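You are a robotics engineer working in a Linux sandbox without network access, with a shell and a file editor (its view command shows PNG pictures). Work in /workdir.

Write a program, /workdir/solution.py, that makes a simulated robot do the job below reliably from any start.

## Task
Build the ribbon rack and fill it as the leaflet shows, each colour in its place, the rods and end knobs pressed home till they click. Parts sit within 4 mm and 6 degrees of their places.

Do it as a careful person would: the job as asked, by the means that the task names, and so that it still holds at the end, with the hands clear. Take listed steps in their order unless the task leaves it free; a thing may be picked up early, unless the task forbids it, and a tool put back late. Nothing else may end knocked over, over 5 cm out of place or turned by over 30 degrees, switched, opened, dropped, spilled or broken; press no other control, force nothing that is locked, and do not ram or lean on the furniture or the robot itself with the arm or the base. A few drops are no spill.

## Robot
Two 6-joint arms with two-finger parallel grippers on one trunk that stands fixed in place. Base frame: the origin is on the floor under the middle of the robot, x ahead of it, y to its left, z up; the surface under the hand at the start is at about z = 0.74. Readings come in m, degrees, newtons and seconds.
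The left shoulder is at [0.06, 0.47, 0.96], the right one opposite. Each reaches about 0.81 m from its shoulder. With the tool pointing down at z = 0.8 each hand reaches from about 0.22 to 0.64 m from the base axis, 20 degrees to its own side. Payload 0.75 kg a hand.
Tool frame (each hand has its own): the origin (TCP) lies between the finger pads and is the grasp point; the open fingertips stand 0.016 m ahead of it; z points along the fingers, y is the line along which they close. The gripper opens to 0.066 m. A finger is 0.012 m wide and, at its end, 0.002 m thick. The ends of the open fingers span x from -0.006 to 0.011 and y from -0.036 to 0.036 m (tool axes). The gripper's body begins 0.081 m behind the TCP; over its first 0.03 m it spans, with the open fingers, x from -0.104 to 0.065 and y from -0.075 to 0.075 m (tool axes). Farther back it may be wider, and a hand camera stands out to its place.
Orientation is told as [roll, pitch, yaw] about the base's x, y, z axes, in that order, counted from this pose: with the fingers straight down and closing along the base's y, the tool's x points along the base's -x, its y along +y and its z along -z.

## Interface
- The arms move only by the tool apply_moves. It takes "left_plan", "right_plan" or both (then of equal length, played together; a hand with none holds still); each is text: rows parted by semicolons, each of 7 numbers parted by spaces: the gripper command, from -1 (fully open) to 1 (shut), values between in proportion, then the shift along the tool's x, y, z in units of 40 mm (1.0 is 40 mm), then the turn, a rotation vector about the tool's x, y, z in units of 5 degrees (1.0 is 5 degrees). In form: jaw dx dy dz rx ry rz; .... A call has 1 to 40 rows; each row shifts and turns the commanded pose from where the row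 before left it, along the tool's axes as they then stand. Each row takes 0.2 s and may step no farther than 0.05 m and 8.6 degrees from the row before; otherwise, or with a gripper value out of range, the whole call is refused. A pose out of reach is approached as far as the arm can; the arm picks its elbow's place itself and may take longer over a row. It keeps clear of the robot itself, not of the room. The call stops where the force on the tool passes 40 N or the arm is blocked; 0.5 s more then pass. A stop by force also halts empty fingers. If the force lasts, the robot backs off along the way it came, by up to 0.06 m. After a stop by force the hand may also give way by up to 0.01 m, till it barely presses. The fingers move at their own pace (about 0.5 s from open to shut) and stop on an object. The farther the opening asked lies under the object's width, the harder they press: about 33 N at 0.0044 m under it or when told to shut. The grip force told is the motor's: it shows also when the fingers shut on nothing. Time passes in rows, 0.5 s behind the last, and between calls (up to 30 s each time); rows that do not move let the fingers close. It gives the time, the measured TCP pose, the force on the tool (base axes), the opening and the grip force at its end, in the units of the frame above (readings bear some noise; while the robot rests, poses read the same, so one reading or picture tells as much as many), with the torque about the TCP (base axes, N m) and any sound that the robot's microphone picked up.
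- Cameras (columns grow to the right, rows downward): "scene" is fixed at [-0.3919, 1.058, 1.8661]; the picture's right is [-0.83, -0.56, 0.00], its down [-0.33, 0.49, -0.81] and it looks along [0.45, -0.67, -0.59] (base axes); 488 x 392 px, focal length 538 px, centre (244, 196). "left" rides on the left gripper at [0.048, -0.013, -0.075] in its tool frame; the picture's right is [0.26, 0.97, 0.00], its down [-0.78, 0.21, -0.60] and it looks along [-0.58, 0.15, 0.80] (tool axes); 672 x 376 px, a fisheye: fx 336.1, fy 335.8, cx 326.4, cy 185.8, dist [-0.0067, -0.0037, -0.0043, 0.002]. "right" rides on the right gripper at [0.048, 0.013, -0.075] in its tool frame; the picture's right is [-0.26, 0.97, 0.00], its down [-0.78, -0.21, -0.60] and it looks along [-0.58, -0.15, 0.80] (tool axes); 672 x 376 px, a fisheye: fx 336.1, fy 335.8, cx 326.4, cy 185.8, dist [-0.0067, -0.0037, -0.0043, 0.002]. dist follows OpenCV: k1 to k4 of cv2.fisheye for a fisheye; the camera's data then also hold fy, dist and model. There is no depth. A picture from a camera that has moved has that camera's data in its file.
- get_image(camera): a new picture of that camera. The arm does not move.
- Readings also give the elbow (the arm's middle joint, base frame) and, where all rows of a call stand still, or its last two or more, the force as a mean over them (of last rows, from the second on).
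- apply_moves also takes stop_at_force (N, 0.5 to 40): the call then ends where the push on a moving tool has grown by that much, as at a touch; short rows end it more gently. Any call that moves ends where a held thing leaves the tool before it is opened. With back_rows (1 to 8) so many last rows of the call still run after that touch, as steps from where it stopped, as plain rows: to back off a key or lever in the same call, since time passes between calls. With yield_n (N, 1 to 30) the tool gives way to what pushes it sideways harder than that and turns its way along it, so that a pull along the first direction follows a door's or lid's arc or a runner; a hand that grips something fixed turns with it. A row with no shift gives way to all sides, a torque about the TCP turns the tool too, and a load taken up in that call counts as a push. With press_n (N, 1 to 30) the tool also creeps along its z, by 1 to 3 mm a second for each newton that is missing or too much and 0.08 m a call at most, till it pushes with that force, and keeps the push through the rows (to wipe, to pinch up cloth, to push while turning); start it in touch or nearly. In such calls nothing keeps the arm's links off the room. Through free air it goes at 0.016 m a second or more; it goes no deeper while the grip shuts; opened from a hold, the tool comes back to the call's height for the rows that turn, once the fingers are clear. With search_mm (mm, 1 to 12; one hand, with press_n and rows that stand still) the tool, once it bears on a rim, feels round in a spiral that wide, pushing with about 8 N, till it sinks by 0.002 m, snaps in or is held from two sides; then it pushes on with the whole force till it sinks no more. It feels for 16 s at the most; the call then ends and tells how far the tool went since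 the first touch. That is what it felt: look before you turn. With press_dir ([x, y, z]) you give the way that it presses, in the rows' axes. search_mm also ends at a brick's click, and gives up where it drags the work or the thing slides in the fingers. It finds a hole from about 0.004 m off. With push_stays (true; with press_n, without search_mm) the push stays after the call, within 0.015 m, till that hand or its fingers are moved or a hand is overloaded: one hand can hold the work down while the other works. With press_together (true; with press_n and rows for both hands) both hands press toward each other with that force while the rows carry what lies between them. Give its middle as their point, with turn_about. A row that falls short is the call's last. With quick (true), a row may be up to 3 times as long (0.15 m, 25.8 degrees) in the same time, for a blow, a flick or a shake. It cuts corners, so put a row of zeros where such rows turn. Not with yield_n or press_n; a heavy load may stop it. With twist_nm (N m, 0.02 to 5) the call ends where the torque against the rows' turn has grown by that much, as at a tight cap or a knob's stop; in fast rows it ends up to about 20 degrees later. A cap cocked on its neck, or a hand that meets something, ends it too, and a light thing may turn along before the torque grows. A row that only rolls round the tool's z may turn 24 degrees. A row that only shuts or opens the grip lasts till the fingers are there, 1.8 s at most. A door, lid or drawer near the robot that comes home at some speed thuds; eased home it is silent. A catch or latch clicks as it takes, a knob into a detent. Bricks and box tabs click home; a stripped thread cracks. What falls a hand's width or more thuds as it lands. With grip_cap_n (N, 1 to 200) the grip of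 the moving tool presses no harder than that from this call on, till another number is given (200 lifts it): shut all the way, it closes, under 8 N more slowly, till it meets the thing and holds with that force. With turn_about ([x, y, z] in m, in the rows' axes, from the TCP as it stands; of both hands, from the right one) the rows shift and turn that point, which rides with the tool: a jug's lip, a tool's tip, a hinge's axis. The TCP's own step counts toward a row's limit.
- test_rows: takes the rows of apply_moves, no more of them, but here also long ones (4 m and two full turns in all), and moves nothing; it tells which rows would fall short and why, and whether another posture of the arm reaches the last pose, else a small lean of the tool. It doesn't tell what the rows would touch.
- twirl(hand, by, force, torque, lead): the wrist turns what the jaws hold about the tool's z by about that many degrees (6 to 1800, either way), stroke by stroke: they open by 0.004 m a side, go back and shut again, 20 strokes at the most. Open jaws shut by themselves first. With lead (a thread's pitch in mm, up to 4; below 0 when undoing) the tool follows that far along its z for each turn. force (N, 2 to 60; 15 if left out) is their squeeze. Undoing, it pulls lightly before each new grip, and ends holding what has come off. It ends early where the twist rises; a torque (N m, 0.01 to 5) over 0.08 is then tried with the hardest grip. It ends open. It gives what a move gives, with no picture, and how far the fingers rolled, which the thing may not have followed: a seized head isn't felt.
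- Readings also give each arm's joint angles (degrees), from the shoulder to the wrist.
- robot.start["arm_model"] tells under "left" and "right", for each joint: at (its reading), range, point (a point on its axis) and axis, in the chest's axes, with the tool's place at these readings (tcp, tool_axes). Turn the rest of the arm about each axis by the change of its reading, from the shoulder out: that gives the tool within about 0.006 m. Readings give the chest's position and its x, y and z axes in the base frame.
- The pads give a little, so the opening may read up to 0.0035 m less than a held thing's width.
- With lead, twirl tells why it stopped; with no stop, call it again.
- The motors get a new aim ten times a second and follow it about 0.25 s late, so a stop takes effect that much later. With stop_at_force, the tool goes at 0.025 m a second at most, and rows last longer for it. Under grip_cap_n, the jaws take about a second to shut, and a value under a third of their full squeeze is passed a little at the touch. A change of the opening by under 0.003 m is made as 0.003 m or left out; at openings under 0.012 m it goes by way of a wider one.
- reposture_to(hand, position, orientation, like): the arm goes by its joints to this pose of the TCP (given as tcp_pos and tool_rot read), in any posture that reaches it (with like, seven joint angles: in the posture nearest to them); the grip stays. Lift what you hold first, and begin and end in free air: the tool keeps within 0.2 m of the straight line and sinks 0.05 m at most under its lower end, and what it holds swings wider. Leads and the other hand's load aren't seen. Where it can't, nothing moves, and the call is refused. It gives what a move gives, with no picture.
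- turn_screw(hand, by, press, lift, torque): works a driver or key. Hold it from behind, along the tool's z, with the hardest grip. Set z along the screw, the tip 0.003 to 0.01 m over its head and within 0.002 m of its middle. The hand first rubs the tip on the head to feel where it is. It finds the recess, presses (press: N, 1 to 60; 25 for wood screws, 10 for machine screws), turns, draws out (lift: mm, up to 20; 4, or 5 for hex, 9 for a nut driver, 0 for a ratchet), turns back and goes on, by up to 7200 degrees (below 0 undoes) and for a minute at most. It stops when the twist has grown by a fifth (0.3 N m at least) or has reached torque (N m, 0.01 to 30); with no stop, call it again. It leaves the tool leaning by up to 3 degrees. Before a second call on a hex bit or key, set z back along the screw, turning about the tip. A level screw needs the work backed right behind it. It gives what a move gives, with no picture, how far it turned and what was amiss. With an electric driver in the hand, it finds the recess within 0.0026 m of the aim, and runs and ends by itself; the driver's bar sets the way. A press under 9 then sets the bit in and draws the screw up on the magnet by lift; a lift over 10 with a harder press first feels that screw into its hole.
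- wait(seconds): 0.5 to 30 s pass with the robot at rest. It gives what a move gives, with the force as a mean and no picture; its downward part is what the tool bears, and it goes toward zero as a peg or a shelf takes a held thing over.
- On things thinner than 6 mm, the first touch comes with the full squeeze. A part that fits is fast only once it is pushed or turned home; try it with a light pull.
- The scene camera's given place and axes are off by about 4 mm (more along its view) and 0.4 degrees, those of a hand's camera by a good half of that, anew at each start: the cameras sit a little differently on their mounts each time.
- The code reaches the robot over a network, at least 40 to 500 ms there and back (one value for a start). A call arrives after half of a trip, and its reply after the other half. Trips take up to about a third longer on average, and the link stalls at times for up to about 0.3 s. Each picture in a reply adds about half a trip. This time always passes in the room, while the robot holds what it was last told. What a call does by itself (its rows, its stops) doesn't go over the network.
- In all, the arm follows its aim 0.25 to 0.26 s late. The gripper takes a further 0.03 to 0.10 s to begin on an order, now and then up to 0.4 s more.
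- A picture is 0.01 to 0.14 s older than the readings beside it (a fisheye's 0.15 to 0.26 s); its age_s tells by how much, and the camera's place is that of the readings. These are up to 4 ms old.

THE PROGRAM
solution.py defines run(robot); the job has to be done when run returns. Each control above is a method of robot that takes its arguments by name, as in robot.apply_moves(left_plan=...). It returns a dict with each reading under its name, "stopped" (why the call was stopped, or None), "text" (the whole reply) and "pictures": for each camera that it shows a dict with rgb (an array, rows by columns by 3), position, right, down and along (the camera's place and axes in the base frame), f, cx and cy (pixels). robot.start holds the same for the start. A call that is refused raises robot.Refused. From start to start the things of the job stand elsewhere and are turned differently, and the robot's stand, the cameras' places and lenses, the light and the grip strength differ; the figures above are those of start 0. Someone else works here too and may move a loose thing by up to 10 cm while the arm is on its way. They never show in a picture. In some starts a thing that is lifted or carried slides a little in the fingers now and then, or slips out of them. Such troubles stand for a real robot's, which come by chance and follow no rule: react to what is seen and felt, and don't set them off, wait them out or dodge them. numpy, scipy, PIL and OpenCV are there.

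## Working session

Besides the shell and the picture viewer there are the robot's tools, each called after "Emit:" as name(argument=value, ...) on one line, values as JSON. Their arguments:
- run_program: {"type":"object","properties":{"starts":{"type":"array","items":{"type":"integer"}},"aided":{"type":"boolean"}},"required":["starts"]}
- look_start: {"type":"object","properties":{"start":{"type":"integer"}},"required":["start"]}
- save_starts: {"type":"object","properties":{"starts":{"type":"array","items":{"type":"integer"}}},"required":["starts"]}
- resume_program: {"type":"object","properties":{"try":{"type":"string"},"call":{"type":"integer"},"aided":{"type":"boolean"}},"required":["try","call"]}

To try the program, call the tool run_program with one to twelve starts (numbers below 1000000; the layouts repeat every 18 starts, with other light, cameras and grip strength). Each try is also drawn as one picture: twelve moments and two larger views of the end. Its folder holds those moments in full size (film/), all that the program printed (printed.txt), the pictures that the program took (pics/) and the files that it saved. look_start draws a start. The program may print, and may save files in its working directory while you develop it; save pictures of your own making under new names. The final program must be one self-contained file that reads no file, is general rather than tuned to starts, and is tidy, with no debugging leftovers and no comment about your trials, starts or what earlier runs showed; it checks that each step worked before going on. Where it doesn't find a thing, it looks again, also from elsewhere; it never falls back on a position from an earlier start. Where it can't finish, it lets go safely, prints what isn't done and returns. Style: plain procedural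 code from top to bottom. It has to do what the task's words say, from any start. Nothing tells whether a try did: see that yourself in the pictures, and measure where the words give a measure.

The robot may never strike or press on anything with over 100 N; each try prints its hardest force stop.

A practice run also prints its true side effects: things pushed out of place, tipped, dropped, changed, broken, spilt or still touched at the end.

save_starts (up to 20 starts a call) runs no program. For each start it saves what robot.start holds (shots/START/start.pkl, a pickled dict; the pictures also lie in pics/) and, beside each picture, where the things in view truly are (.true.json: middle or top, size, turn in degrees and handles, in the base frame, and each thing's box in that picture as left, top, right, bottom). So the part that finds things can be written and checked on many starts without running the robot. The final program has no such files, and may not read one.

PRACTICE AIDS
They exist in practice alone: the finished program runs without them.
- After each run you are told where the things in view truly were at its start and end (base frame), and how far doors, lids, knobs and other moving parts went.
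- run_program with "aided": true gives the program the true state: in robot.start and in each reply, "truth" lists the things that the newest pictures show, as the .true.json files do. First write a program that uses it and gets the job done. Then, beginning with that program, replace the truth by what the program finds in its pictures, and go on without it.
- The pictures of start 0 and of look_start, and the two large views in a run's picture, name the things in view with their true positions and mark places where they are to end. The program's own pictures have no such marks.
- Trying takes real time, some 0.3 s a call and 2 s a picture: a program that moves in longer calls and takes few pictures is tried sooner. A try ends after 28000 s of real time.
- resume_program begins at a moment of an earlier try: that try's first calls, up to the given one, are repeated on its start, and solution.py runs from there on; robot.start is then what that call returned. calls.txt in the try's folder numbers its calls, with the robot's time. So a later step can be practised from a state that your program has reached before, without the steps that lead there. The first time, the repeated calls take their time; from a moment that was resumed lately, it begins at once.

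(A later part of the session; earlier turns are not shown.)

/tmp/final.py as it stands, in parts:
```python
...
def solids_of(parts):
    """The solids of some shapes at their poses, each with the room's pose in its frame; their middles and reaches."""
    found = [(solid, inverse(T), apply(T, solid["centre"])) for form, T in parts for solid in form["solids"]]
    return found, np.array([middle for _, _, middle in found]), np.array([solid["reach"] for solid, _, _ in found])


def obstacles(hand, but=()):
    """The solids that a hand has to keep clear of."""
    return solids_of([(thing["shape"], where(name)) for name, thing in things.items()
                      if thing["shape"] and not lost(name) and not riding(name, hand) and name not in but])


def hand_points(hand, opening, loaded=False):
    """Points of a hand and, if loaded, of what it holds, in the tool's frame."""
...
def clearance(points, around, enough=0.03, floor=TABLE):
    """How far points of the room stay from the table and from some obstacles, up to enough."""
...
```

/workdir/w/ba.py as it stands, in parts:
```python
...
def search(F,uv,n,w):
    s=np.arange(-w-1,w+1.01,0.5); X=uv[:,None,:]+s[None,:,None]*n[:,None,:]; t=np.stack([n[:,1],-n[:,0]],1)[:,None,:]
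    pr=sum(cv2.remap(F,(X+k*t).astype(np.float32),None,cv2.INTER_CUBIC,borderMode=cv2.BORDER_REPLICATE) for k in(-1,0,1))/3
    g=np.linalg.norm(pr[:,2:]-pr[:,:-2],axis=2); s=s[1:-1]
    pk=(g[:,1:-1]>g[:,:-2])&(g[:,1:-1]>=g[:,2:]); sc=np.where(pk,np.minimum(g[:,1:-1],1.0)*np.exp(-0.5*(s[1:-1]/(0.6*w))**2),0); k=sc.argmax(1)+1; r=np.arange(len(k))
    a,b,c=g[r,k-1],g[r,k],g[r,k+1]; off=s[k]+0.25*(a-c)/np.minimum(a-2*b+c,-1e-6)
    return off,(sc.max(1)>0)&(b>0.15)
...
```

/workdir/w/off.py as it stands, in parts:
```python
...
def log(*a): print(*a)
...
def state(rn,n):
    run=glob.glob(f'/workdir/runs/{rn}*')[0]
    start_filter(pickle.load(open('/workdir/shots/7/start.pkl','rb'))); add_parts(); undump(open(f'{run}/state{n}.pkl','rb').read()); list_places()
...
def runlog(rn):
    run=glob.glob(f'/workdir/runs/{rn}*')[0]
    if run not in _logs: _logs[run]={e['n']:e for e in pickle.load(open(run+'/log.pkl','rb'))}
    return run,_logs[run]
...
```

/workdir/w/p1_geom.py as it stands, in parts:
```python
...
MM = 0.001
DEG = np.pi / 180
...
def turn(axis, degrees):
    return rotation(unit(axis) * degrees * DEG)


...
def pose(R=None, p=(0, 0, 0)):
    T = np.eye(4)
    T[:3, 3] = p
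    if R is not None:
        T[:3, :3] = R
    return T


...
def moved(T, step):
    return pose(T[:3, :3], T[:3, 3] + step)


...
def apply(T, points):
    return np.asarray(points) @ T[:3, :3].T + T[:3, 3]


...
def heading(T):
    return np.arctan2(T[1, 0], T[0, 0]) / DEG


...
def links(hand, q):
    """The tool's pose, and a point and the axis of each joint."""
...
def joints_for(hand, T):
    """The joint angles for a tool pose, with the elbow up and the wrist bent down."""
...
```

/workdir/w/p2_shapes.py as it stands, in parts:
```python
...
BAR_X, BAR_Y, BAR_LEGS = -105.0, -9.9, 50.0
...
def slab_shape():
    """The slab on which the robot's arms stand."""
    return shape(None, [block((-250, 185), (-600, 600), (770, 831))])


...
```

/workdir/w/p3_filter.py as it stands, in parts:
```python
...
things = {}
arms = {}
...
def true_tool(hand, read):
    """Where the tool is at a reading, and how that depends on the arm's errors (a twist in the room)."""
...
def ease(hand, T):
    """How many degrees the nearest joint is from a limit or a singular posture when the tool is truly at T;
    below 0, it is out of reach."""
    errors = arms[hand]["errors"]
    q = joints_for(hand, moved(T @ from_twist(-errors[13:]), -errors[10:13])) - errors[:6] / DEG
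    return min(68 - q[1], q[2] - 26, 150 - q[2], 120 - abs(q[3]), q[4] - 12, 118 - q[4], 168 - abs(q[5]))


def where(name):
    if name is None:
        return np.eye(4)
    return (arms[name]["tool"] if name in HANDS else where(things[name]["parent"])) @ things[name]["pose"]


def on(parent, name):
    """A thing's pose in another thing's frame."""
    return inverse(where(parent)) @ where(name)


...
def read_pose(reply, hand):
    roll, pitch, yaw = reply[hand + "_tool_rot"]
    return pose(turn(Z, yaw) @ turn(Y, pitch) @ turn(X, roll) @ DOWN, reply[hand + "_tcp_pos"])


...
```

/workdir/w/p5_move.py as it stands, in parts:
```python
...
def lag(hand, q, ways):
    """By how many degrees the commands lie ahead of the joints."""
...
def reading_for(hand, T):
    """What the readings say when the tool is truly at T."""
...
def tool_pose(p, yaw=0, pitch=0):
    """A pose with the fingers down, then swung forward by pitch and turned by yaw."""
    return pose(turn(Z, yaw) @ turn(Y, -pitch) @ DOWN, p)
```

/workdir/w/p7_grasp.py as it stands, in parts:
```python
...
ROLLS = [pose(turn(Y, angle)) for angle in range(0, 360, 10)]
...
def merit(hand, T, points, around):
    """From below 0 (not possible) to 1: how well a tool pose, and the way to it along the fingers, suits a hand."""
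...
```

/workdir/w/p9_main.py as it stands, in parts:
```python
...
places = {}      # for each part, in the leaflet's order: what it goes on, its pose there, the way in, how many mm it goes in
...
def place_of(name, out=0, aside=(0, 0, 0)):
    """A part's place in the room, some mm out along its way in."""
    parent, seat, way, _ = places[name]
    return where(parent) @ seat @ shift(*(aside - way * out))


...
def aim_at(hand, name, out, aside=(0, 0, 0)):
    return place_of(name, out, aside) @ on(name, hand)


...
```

```bash
cd /workdir/w; cat > t71.py <<'EOF'
from off import *
state('061_start467',241)
h='right'; name='spool 6'
slab=solids_of([(things['slab']['shape'],np.eye(4))])
run,L=runlog('061_start467')
pts=hand_points(h,0.054)
for n in (242,244,250,259,261,267,281,283):
    r=L[n]['reply']; R=read_pose(r,h); A=L[n]['aim'][h]
    print(n,'read clear %.1f'%(clearance(apply(R,pts),slab,0.1)*1e3),'aim clear %.1f'%(clearance(apply(A,pts),slab,0.1,0)*1e3),'true %.1f'%(clearance(apply(true_tool(h,R)[0],pts),slab,0.1,0)*1e3), 'read',clearance(apply(R,pts),slab,0.1,0)*1e3)
print(arms[h]['errors'][:10]/DEG,arms[h]['errors'][10:16]*1e3)
G0=on(name,h); around=obstacles(h,[name])
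for k,S in enumerate(ROLLS):
    G=S@G0; T=place_of(name)@G
    if T[2,2]<-0.5:
        out=[]
        for P in (place_of(name),place_of(name,places[name][3]+35)):
            T=P@G; R=reading_for(h,T); q=joints_for(h,R); A=links(h,q+lag(h,q,np.zeros(6)))[0]
            out+= [merit(h,T,hand_points(h,0.064),around), ease(h,T)]+[clearance(apply(Q,pts),slab,0.1,0)*1e3 for Q in (T,R,A)]
        print(k,T[:3,2].round(2),np.array(out))
EOF
python3 t71.py
```

```text
242 read clear 0.1 aim clear -5.3 true 9.3 read 0.07987089211447529
244 read clear -1.6 aim clear -1.1 true 8.4 read -1.624435056188478
250 read clear -2.3 aim clear -1.0 true 8.3 read -2.338593279530954
259 read clear -0.0 aim clear -4.5 true 10.7 read -0.044900364540190196
261 read clear -3.1 aim clear 0.5 true 8.4 read -3.1187121845950294
267 read clear -3.4 aim clear 0.9 true 7.4 read -3.4050607416654666
281 read clear -1.5 aim clear -3.1 true 8.8 read -1.4611157575100675
283 read clear 0.1 aim clear 0.9 true 8.7 read 0.12405404857562807
[-0.38 -0.31  0.14  5.71  1.12  0.74  0.22  0.39  0.11  0.8 ] [ 15.74 -29.43  -1.77  -0.04   0.45  -0.02]
0 [ 0.65  0.15 -0.75] [ 0.43 25.9  13.08  4.29 10.87  0.04 12.38  4.84 -4.79 -0.64]
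1 [ 0.51  0.16 -0.84] [ 0.05 20.72 25.98 17.21 22.53  0.51  9.83 14.66  7.4  10.44]
2 [ 0.36  0.18 -0.92] [-0.08 19.64 36.95 28.7  33.8   0.42  5.37 26.14 21.14 26.66]
3 [ 0.19  0.2  -0.96] [-0.36 23.02 49.19 40.7  44.89  0.57  9.62 39.21 35.44 41.07]
4 [ 0.02  0.21 -0.98] [-0.99 29.67 61.62 52.84 57.16  0.79 18.75 53.4  47.94 53.72]
5 [-0.14  0.23 -0.96] [-1.   33.89 75.73 65.93 67.45  0.99 29.19 65.31 58.31 64.34]
6 [-0.31  0.25 -0.92] [-1.   30.05 91.68 80.47 81.85  1.   36.36 77.25 66.26 72.63]
7 [-0.46  0.27 -0.85] [ -0.92  25.44 100.    96.08  97.35   1.    40.03  93.67  81.26  82.49]
8 [-0.6   0.28 -0.75] [ -0.82  20.21 100.    99.38 100.     1.    34.5   94.54  82.27  85.11]
9 [-0.72  0.29 -0.63] [ -0.69  14.48 100.    98.83 100.     0.36  28.68  96.32  82.12  84.9 ]
35 [ 0.77  0.13 -0.63] [ -0.78  33.68  -2.61  -7.85  -0.03  -0.62  11.35  -7.73 -16.91 -12.53]
```

```bash
cd /workdir/w; cat > t72.py <<'EOF'
from off import *
import re
def parts(B):
    needs = [("left", [tool_pose((0.026, 0.075, 0.09), 0, lean) for lean in (15, 30, 45)])]
    for x, z in ((-0.058, 0.045), (0.087, 0.115)):
        needs.append(("left", [tool_pose((x, 0.097, z), yaw, lean) for yaw in (-60, -75, -90) for lean in (45, 55)]))
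        needs.append(("right", [pose(turn(Y, -roll), (x, 0.046, z)) @ tool_pose((0, 0, 0), 90, 22) for roll in (0, 20, 40)]))
    nearest = apply(B, np.array([BAR_X, BAR_Y - BAR_LEGS, 0]) * MM)[0] / MM
    return np.array([nearest - 230] + [max(ease(hand, B @ T) for T in poses) for hand, poses in needs]).round()
slab=solids_of([(slab_shape(),np.eye(4))])
for run in sorted(glob.glob('/workdir/runs/06[01]_start*')+glob.glob('/workdir/runs/041_start*')):
    t=open(run+'/log.txt').read(); rn=os.path.basename(run)
    m=re.search(r'== held spool \d+ call (\d+)',t); name=re.search(r'== held (spool \d+)',t).group(1); state(rn,int(m.group(1)))
    B=where('base'); h='right'; pts=hand_points(h,0.054); out=[]
    for o in (0,places[name][3]+35):
        T=aim_at(h,name,o); out+=[clearance(apply(Q,pts),slab,0.1,0)*1e3 for Q in (T,reading_for(h,T))]
    print(rn,int(rn[9:])%18,(B[:2,3]*1e3).round(),'h %.0f'%heading(B),parts(B),parts(moved(B,X*0.015)),'roll %.0f'%(np.arcsin(T[0,2])/DEG),np.array(out).round())
EOF
python3 t72.py
```

```text
041_start336 12 [388. -39.] h -6 [47. 29. 28. 27. 30. 26.] [62. 28. 31. 28. 28. 24.] roll 39 [16. 19. 12. 12.]
041_start337 13 [418. -37.] h -9 [75. 29. 31. 22. 26. 22.] [90. 28. 30. 22. 24. 19.] roll 41 [40. 53. 23. 34.]
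041_start338 14 [378.  15.] h 8 [52. 38. 15. 22. 34. 18.] [67. 36. 18. 20. 35. 19.] roll 15 [37. 42. 46. 52.]
041_start339 15 [ 371. -108.] h -5 [31. 19. 25. 18. 25. 31.] [46. 18. 27. 20. 23. 29.] roll 30 [23. 19. 14. 12.]
041_start340 16 [ 361. -117.] h -13 [16. 21. 28. 23. 22. 35.] [31. 20. 28. 22. 22. 33.] roll 32 [16. 22.  5.  6.]
041_start341 17 [ 381. -136.] h -6 [40. 21. 20. 18. 23. 32.] [55. 20. 23. 20. 23. 29.] roll 30 [28. 19. 17.  9.]
041_start342 0 [396. -52.] h -9 [53. 29. 32. 26. 27. 28.] [68. 28. 30. 27. 25. 25.] roll 40 [22. 20. 10. 11.]
041_start343 1 [412. -53.] h -9 [69. 28. 31. 25. 27. 27.] [84. 27. 30. 27. 24. 25.] roll 41 [35. 21. 18. 13.]
041_start344 2 [400. -50.] h -12 [55. 29. 31. 25. 26. 27.] [70. 27. 30. 27. 24. 25.] roll 41 [27. 16. 13.  5.]
041_start345 3 [383. -51.] h -18 [34. 30. 32. 27. 24. 28.] [49. 29. 31. 27. 26. 26.] roll 25 [46. 50. 21. 20.]
041_start346 4 [415. -58.] h -6 [74. 24. 29. 28. 23. 23.] [89. 22. 29. 27. 23. 21.] roll 50 [31. 52. 16. 39.]
041_start347 5 [368. -41.] h -17 [21. 30. 32. 28. 27. 28.] [36. 30. 33. 27. 24. 28.] roll 24 [31. 44. 18. 17.]
060_start446 14 [404.   2.] h 6 [76. 34. 19. 22. 35. 18.] [91. 33. 20. 21. 33. 19.] roll 16 [53. 53. 64. 64.]
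060_start447 15 [382. -96.] h 2 [49. 17. 16. 22. 24. 27.] [64. 16. 17. 23. 24. 25.] roll 39 [14. 12. 16. 12.]
060_start450 0 [396. -54.] h -9 [53. 29. 31. 25. 28. 29.] [68. 28. 31. 27. 26. 26.] roll 40 [23. 17. 10. 11.]
060_start452 2 [404. -52.] h -9 [61. 30. 32. 26. 27. 26.] [76. 29. 30. 27. 25. 24.] roll 41 [29. 16. 14.  7.]
060_start453 3 [384. -47.] h -15 [37. 30. 31. 27. 26. 28.] [52. 30. 32. 27. 23. 26.] roll 24 [46. 47. 19. 17.]
060_start454 4 [416. -57.] h -5 [76. 24. 29. 29. 24. 25.] [91. 23. 29. 27. 22. 22.] roll 50 [31. 46. 19. 33.]
060_start455 5 [383. -51.] h -4 [45. 30. 19. 29. 28. 27.] [60. 29. 23. 29. 26. 25.] roll 29 [29. 34. 23. 29.]
060_start456 6 [390. -45.] h -9 [47. 31. 28. 26. 30. 27.] [62. 30. 31. 28. 27. 25.] roll 40 [17. 13. 11.  5.]
060_start458 8 [403. -43.] h -11 [58. 28. 31. 25. 25. 27.] [73. 27. 29. 27. 23. 25.] roll 41 [28. 26. 12. 13.]
060_start459 9 [393. -58.] h -8 [50. 29. 29. 27. 27. 28.] [65. 28. 30. 29. 25. 25.] roll 31 [32. 33. 24. 23.]
060_start460 10 [413. -34.] h -8 [71. 28. 31. 24. 26. 23.] [86. 28. 30. 23. 23. 22.] roll 40 [36. 57. 22. 40.]
060_start461 11 [393. -37.] h -6 [53. 28. 31. 29. 29. 25.] [68. 27. 31. 27. 27. 23.] roll 39 [19. 23. 11. 16.]
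061_start462 12 [382. -29.] h -5 [42. 31. 26. 27. 30. 27.] [57. 29. 29. 28. 29. 25.] roll 39 [14. 14. 10.  7.]
061_start463 13 [436. -42.] h -6 [95. 29. 31. 23. 26. 21.] [110.  27.  29.  21.  23.  20.] roll 39 [53. 58. 39. 45.]
061_start466 16 [ 361. -121.] h -11 [16. 20. 28. 21. 22. 35.] [31. 19. 28. 20. 22. 33.] roll 4 [49. 50. 39. 42.]
061_start467 17 [ 378. -139.] h -6 [37. 21. 19. 18. 23. 33.] [52. 19. 22. 19. 23. 30.] roll 40 [13.  4.  5. -5.]
061_start469 1 [415. -52.] h -9 [72. 28. 31. 25. 27. 27.] [87. 27. 30. 27. 25. 24.] roll 40 [36. 23. 19. 12.]
061_start475 7 [406. -52.] h -6 [65. 29. 27. 26. 29. 26.] [80. 28. 29. 28. 27. 24.] roll 39 [29. 18. 19. 11.]
061_start480 12 [380. -28.] h -10 [37. 32. 31. 26. 29. 27.] [52. 31. 32. 28. 27. 25.] roll 22 [40. 37. 20. 19.]
061_start481 13 [420. -38.] h -7 [78. 29. 30. 22. 27. 22.] [93. 28. 30. 21. 25. 20.] roll 49 [35. 48. 17. 32.]
061_start484 16 [ 362. -125.] h -10 [18. 19. 27. 20. 21. 35.] [33. 17. 27. 20. 22. 33.] roll 13 [36. 42. 33. 37.]
061_start485 17 [ 379. -141.] h -4 [40. 19. 17. 18. 21. 32.] [55. 18. 20. 20. 23. 30.] roll 40 [14.  6. 10. -2.]
061_start487 1 [415. -52.] h -9 [72. 28. 31. 25. 26. 27.] [87. 27. 30. 26. 24. 25.] roll 40 [37. 22. 20. 15.]
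061_start493 7 [402. -60.] h -7 [61. 29. 27. 24. 28. 28.] [76. 28. 30. 26. 26. 26.] roll 40 [26. 14. 16.  9.]
```

```bash
cd /workdir/w; cat final.py; wc -l p*.py
```

```text
"""final.py [OUT]: the program without the dev lines"""
import sys,glob,re,ast,collections
s=''.join(open(f).read() for f in sorted(glob.glob('/workdir/w/p[1-9]_*.py')))
s=re.sub(r'(?m)^ +(log|mark)\(.*\n','',s).replace('    job()\n\n\ndef job():\n','').replace('world["robot"].Refused','robot.Refused')
tree=ast.parse(s); used=collections.Counter(n.id for n in ast.walk(tree) if isinstance(n,ast.Name) and isinstance(n.ctx,ast.Load))
top=[]
for n in tree.body:
    if isinstance(n,(ast.FunctionDef,ast.ClassDef)): top.append(n.name)
    elif isinstance(n,ast.Assign): top+=[x.id for t in n.targets for x in ast.walk(t) if isinstance(x,ast.Name)]
    elif isinstance(n,(ast.Import,ast.ImportFrom)): top+=[a.asname or a.name for a in n.names]
print('unused:',[t for t in top if not used[t]],'twice:',[t for t,c in collections.Counter(top).items() if c>1])
import builtins
for f in [n for n in tree.body if isinstance(n,ast.FunctionDef)]:
    loads={n.id for n in ast.walk(f) if isinstance(n,ast.Name) and isinstance(n.ctx,ast.Load)}
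    stores={n.id for n in ast.walk(f) if isinstance(n,ast.Name) and isinstance(n.ctx,ast.Store)}|{n.arg for n in ast.walk(f) if isinstance(n,ast.arg)}
    stores|={n.name for n in ast.walk(f) if isinstance(n,(ast.ExceptHandler,ast.FunctionDef)) and n is not f and n.name}
    if stores-loads-{'_'}: print(f.name,'unused',stores-loads-{'_'})
    if loads-stores-set(top)-set(dir(builtins)): print(f.name,'UNDEFINED',loads-stores-set(top)-set(dir(builtins)))
    if stores&set(top): print(f.name,'shadows',stores&set(top))
print(s.count('\n'),'lines; longest',max(map(len,s.split('\n'))),'over 130:',sum(len(l)>130 for l in s.split('\n')))
open(sys.argv[1] if sys.argv[1:] else '/workdir/solution.py','w').write(s)
   142 p1_geom.py
   195 p2_shapes.py
   537 p3_filter.py
   330 p4_find.py
   205 p5_move.py
   166 p6_plan.py
   189 p7_grasp.py
   254 p8_job.py
   491 p9_main.py
    13 plot.py
  2522 total
```

```bash
cd /workdir/w; cat p8_job.py
```

```text
# ---------------------------------------------------------------- looking round

def nearest_hand(point):
    """The hand that looks at a point best: an empty one, and the nearer."""
    return min(HANDS, key=lambda hand: np.linalg.norm(shoulder(hand) - point) + 0.3 * bool(held_by(hand)))


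def view_of(point, distance, swung=0, hand=None):
    """Takes a picture of a point from above. Gives it unfitted."""
    hand = hand or nearest_hand(point)
    clear_way(hand, gaze(point, distance, bearing(hand, point) + swung, 35))
    T = plan_gaze(hand, point, distance, bearing(hand, point) + swung, 35)
    travel({hand: T}, {} if held_by(hand) else {hand: OPEN})
    return snap(hand)


def survey():
    """Finds the mat, the tray and the base, and reads the spools' colours."""
    spots = {"left": np.array([0.45, 0.26, TABLE]), "right": np.array([0.45, -0.38, TABLE])}
    for number, (azimuth, slant) in enumerate(((0, 27), (-25, 35), (25, 35), (0, 15), (-45, 40), (45, 40))):
        if number >= 3 and not lost("mat") and not lost("tray") and all(things[name]["sure"] for name in SPOOLS):
            break
        travel({hand: gaze(spots[hand], 0.42, azimuth, slant) for hand in HANDS})
        for hand, name, middle in (("left", "mat", -0.1 * Y), ("right", "tray", 0 * Y)):
            view = snap(hand)
            if seen(follow([view], [name]), name, 0.7, 30) or find_holder(view, name, spots[hand] - middle, range(-30, 31, 5)):
                spots[hand] = apply(where(name), middle)
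                if name == "tray":
                    read_colours(view)
    if lost("mat") or lost("tray"):
        raise Trouble("the mat or the tray is not in sight")
    world["middle"] = (apply(where("mat"), -0.0965 * Y) + where("tray")[:3, 3]) / 2
    put("stand", None, pose(None, world["middle"]), spread(0, 0))
    things["base"]["pose"] = pose(None, world["middle"])
    things["bar"]["pose"] = where("mat") @ shift(*BAR_HOME)
    locate("base")
    compare_arms()
    locate("bar")


def compare_arms(mm=0):
    """Lets both hands find the base, which tells how the arms stand to each other, be it some mm otherwise
    than reckoned."""
    for hand, name in (("left", "mat"), ("right", "tray")):
        at = arms[hand]["at"]
        world["cov"][at, at][10:13, 10:13] += np.eye(3) * (mm * MM) ** 2
        unsettle(name, mm, 0)
    for hand in sorted(HANDS, key=lambda hand: hand != nearest_hand(where("base")[:3, 3])):
        for swung in (0, 25, -25):
            spot = where("base")[:3, 3]
            if find_holder(view_of(spot, 0.33, swung, hand), "base", spot, heading(where("base")) + np.arange(-10, 11, 5)):
                break


def recognise(views, name, spot):
    """Whether the first of some pictures shows a thing: where it was, in its holder that has been moved, or by itself."""
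    view, carrier = views[0], root(name)
    follow([view], [name])
    if carrier in HOLDERS and (lost(name) or agreement(view["marks"], carrier)[1] < 0.7 or carrier not in view["marks"]):
        bare = carrier == "base" and family("base") == ["base"]
        yaws = range(0, 180, 6) if bare else heading(where(carrier)) + np.arange(-45, 46, 5)
        if not find_holder(view, carrier, spot + where(carrier)[:3, 3] - where(name)[:3, 3], yaws):
            return False
    if name in HOLDERS or (carrier in HOLDERS and seen(view["marks"], name, 0.7, 10)):
        return True
    found = find_loose(views, name, spot)
    if found and name in KNOBS:
        tell_ends(view, name)
    return found


def locate(name, aside=0):
    """Finds a thing: looks where it last was, from several sides, and then all over the table, till two pictures
    agree on it. All views are swung aside by some degrees."""
    last = where(name)[:3, 3]
    last = np.array([np.clip(last[0], 0.3, 0.62), last[1], min(last[2], TABLE + 0.03)])
    others = sorted((world["middle"] + [x, y, 0] for x in (-0.08, 0.1) for y in (-0.5, -0.3, -0.1, 0.1, 0.3, 0.5)),
                    key=lambda spot: np.linalg.norm(spot - last))
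    big = name in HOLDERS or name == "upright"
    for spot, swung in [(last, 0), (last, 40), (last, -40)] + [(spot, 0) for spot in others]:
        views = [view_of(spot, 0.38 if big else 0.3, swung + aside)]
        if not recognise(views, name, spot):
            continue
        for swung in (-30, 30, 0):
            T = where(name)
            view = view_of(T[:3, 3], 0.33 if big else 0.2, swung + aside)
            if recognise([view] + views, name, T[:3, 3]):
                distance, angle = apart(T, where(name))
                if distance < 0.02 and angle < 15:
                    return
                views.insert(0, view)
    raise Trouble(f"the {name} is not in sight")


# ---------------------------------------------------------------- placing the base
# The base is drawn over the table, till both arms reach all of the rack.

BRIDGE = BASE_SIZE[1] - SLOT_Y - SLOT_HALF
DRAG, DRAG_RADIUS = 8.0, 0.09      # the base's friction in N, and its lever about the middle
PINCH_TWIST = 27                   # by so many degrees the fingers turn on the base before it turns with them


def rack_ease(B):
    """How easily the arms reach the farthest places of a rack whose base lies at B, and the nearest past the slab."""
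    needs = [("left", [tool_pose((0.026, 0.075, 0.09), 0, lean) for lean in (15, 30, 45)])]
    for x, z in ((-0.058, 0.045), (0.087, 0.115)):
        needs.append(("left", [tool_pose((x, 0.097, z), yaw, lean) for yaw in (-60, -75, -90) for lean in (45, 55)]))
        needs.append(("right", [pose(turn(Y, -roll), (x, 0.046, z)) @ tool_pose((0, 0, 0), 90, 22) for roll in (0, 20, 40)]))
    nearest = apply(B, np.array([BAR_X, BAR_Y - BAR_LEGS, 0]) * MM)[0] / MM
    return min([nearest - 230] + [max(ease(hand, B @ T) for T in poses) for hand, poses in needs])


def level_pose(x, y, yaw):
    return pose(turn(Z, yaw), [x, y, TABLE + BASE_SIZE[2] * MM])


def slide_path(corners):
    """Poses of the base, close together, along a line through some (x, y, yaw)."""
    path = []
    for a, b in zip(corners, corners[1:]):
        count = int(max(np.hypot(*np.subtract(b, a)[:2]) / 0.01, abs(b[2] - a[2]) / 5)) + 1
        path += [level_pose(*values) for values in np.linspace(a, b, count + 1)[1:]]
    return path


def plan_slide():
    """The way to a pose of the base at which the rack is in easy reach."""
    B, middle = where("base"), world["middle"]
    here = np.array([B[0, 3], B[1, 3], heading(B)])
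    points = skin(things["base"]["shape"])
    points = points[(points[:, 2] < -0.015) & (abs(points[:, :2]) > [0.115, 0.105]).any(1)]
    around = obstacles("base", family("left") + family("right"))

    def room(T):
        return clearance(apply(moved(T, Z * 0.002), points), around, 0.02, 0)

    goals = [(x, y, yaw) for x in middle[0] + np.arange(-0.085, 0.021, 0.015) for y in middle[1] + np.arange(-0.07, 0.071, 0.01)
             for yaw in range(-20, 21, 10)]
    worths = [min(rack_ease(level_pose(*goal)), 32) - 40 * np.hypot(*(goal - here)[:2]) - abs(goal[2]) / 10
              - abs(wrap(goal[2] - here[2])) / 20 - 1500 * max(0, 0.014 - room(level_pose(*goal))) for goal in goals]
    goal = np.array(goals[int(np.argmax(worths))])
    if 60 < here[2] - goal[2] or here[2] - goal[2] < -130:
        here[2] = here[2] % 360
    ways = [[here, goal]]
    ways += [[here, (x, y, here[2]), (x, y, goal[2]), goal] for x in middle[0] - np.array([0.03, 0.06])
             for y in middle[1] + np.arange(-0.03, 0.031, 0.01)]
    paths = [slide_path(corners) for corners in ways]
    return max(paths, key=lambda path: min(0.012, *map(room, path[2:] + path[-1:])) - len(path) * 2e-4)


def bridge_grips():
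    """The ways to pinch the strip between the base's slot and its edge."""
    middle = (SLOT_Y + SLOT_HALF + BASE_SIZE[1]) / 2
    return [style((SLOT_X + x, middle, -8), yaw, lean, 8, BRIDGE, abs(lean - 25) / 100 + abs(x) / 150, play=7)
            for lean in (-20, 0, 15, 30, 45) for yaw in (0, 180) for x in (0, -25, 25)]


def drag_to(hand, goal):
    """Draws the base a short way, leading by the force and the torque that its friction takes."""
    B, G = where("base"), on("base", hand)
    twist = to_twist(inverse(B) @ goal)
    drag = unit([twist[0], twist[1], twist[5] * DRAG_RADIUS]) * DRAG
    push_with(hand, B[:3, :2] @ drag[:2], B[:3, 3], Z * drag[2] * DRAG_RADIUS)
    arms[hand]["weight"] = 2
    hand_over("base", hand)
    try:
        drive({hand: [T @ G for T in line(B, goal, 6, 2.5)]}, rest=1, free=False)
    finally:
        push_with(hand)
        things["base"].update(parent=None, pose=where("base"))
    if not find_pinched(hand) or apart(where("base"), goal)[0] > 0.05:
        raise Trouble("the base has not followed the hand")
    log("   drag", tw(on("base", hand)).round(1), "short", tw(inverse(where("base")) @ goal).round(1), "base", tw(where("base")).round(1), "T", world["reply"][hand + "_wrist_torque"], "gap %.1f" % (arms[hand]["gap"] / MM))


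def find_pinched(hand):
    """Looks how the base has turned between the fingers."""
    B, pinch = where("base"), on("base", hand)[:3, 3]
    turned = [B @ pose(turn(Z, angle), pinch) @ pose(None, -pinch) for angle in (0, -7, 7, -14, 14)]
    things["base"]["lost"] = True
    marks = try_poses([snap(hand)], "base", [level_pose(*T[:2, 3], heading(T)) for T in turned], level(3, 3, 0.5, 0.5))
    return seen(marks, "base", 0.65, 40)


def release_base(hand, way):
    """Turns the fingers square to the slot again, so that they cannot jam in it, and takes them out."""
    arms[hand]["weight"] = 0
    reset_aim(hand, arms[hand]["aim"], 1.5)
    for _ in range(3):
        G = pose(way["grasp"][:3, :3], on("base", hand)[:3, 3])
        drive({hand: line(where(hand), where("base") @ G, 6, 4)}, free=False)
        if arms[hand]["gap"] < way["width"] + MM:
            break
        find_pinched(hand)
    log("   release", tw(on("base", hand)).round(1), "gap %.1f" % (arms[hand]["gap"] / MM))
    grip(hand, max(way["opening"], arms[hand]["gap"] + 4 * MM))
    move(hand, where(hand) @ shift(0, 0, -45), 8)
    put("base", None, level_pose(*where("base")[:2, 3], heading(where("base"))), spread([2, 2, 0.1], [0.05, 0.05, 1]))


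def slide_base(path):
    """Draws the base along as much of a path as one hand can follow."""
    options, around = [], obstacles("base", family("left") + family("right"))
    yawed = np.cumsum([wrap(heading(B) - heading(A)) for A, B in zip([where("base")] + path, path)])
    for hand in HANDS:
        for way in bridge_grips():
            G, points = way["grasp"], hand_points(hand, way["opening"])
            tools = [B @ pose(turn(Z, np.clip(yaw, -PINCH_TWIST, PINCH_TWIST)) @ G[:3, :3], G[:3, 3])
                     for B, yaw in zip(path, yawed)]
            eases = np.minimum.accumulate([min(ease(hand, where("base") @ G @ shift(0, 0, -back)) for back in (0, 30))]
                                          + [min(ease(hand, T), ease(hand, B @ G)) for B, T in zip(path, tools)])
            clear = np.minimum.accumulate([eased > -1 and clearance(apply(T, points), around) > 4 * MM
                                           for eased, T in zip(eases[1:], tools)])
            for least, fewest in ((8, 3), (4, 3), (-1, 1)):
                count = np.sum((eases[1:] > least) & clear)
                if count >= min(fewest, len(path)):
                    options.append((least, count + min(eases[count], 20) / 5 - 4 * way["cost"], count, hand, way))
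    if not options:
        raise Trouble("no hand reaches the base's slot")
    count, hand, way = max(options, key=lambda option: option[:2])[2:]
    log("   slide", hand, count, "of", len(path), tw(way["grasp"]).round())
    make_room(OTHER[hand])
    travel({hand: raised(hand, where("base") @ way["grasp"], TABLE + 0.1)}, {hand: way["opening"]})
    for back in (28, 0):
        unsettle("base", 2, 1)
        marks = look(hand, ["base"])
        if not seen(marks, "base", 0.7, 30, [OUTLINE]) or not seen(marks, "base", 0.15, 30, [HOLLOW]):
            raise Trouble("the base is not where it was")
        move(hand, where("base") @ way["grasp"] @ shift(0, 0, -back), 15 if back else 6)
    try:
        grip(hand, 0, 4)
        if abs(arms[hand]["gap"] - way["width"] + MM) > 3 * MM:
            raise Trouble("the base is not between the fingers")
        for last in list(range(4, count - 1, 5)) + [count - 1]:
            drag_to(hand, path[last])
    finally:
        release_base(hand, way)
    for name in HOLDERS:
        unsettle(name, 3, 1)
    look(hand, ["base"])


def place_base():
    for attempt in range(8):
        if rack_ease(where("base")) > (22 if attempt < 3 else 14) and abs(heading(where("base"))) < 30:
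            return
        try:
            slide_base(plan_slide())
        except Trouble as trouble:
            print(f"base: {trouble}")
            locate("base")
    raise Trouble("the base would not come within reach")
```

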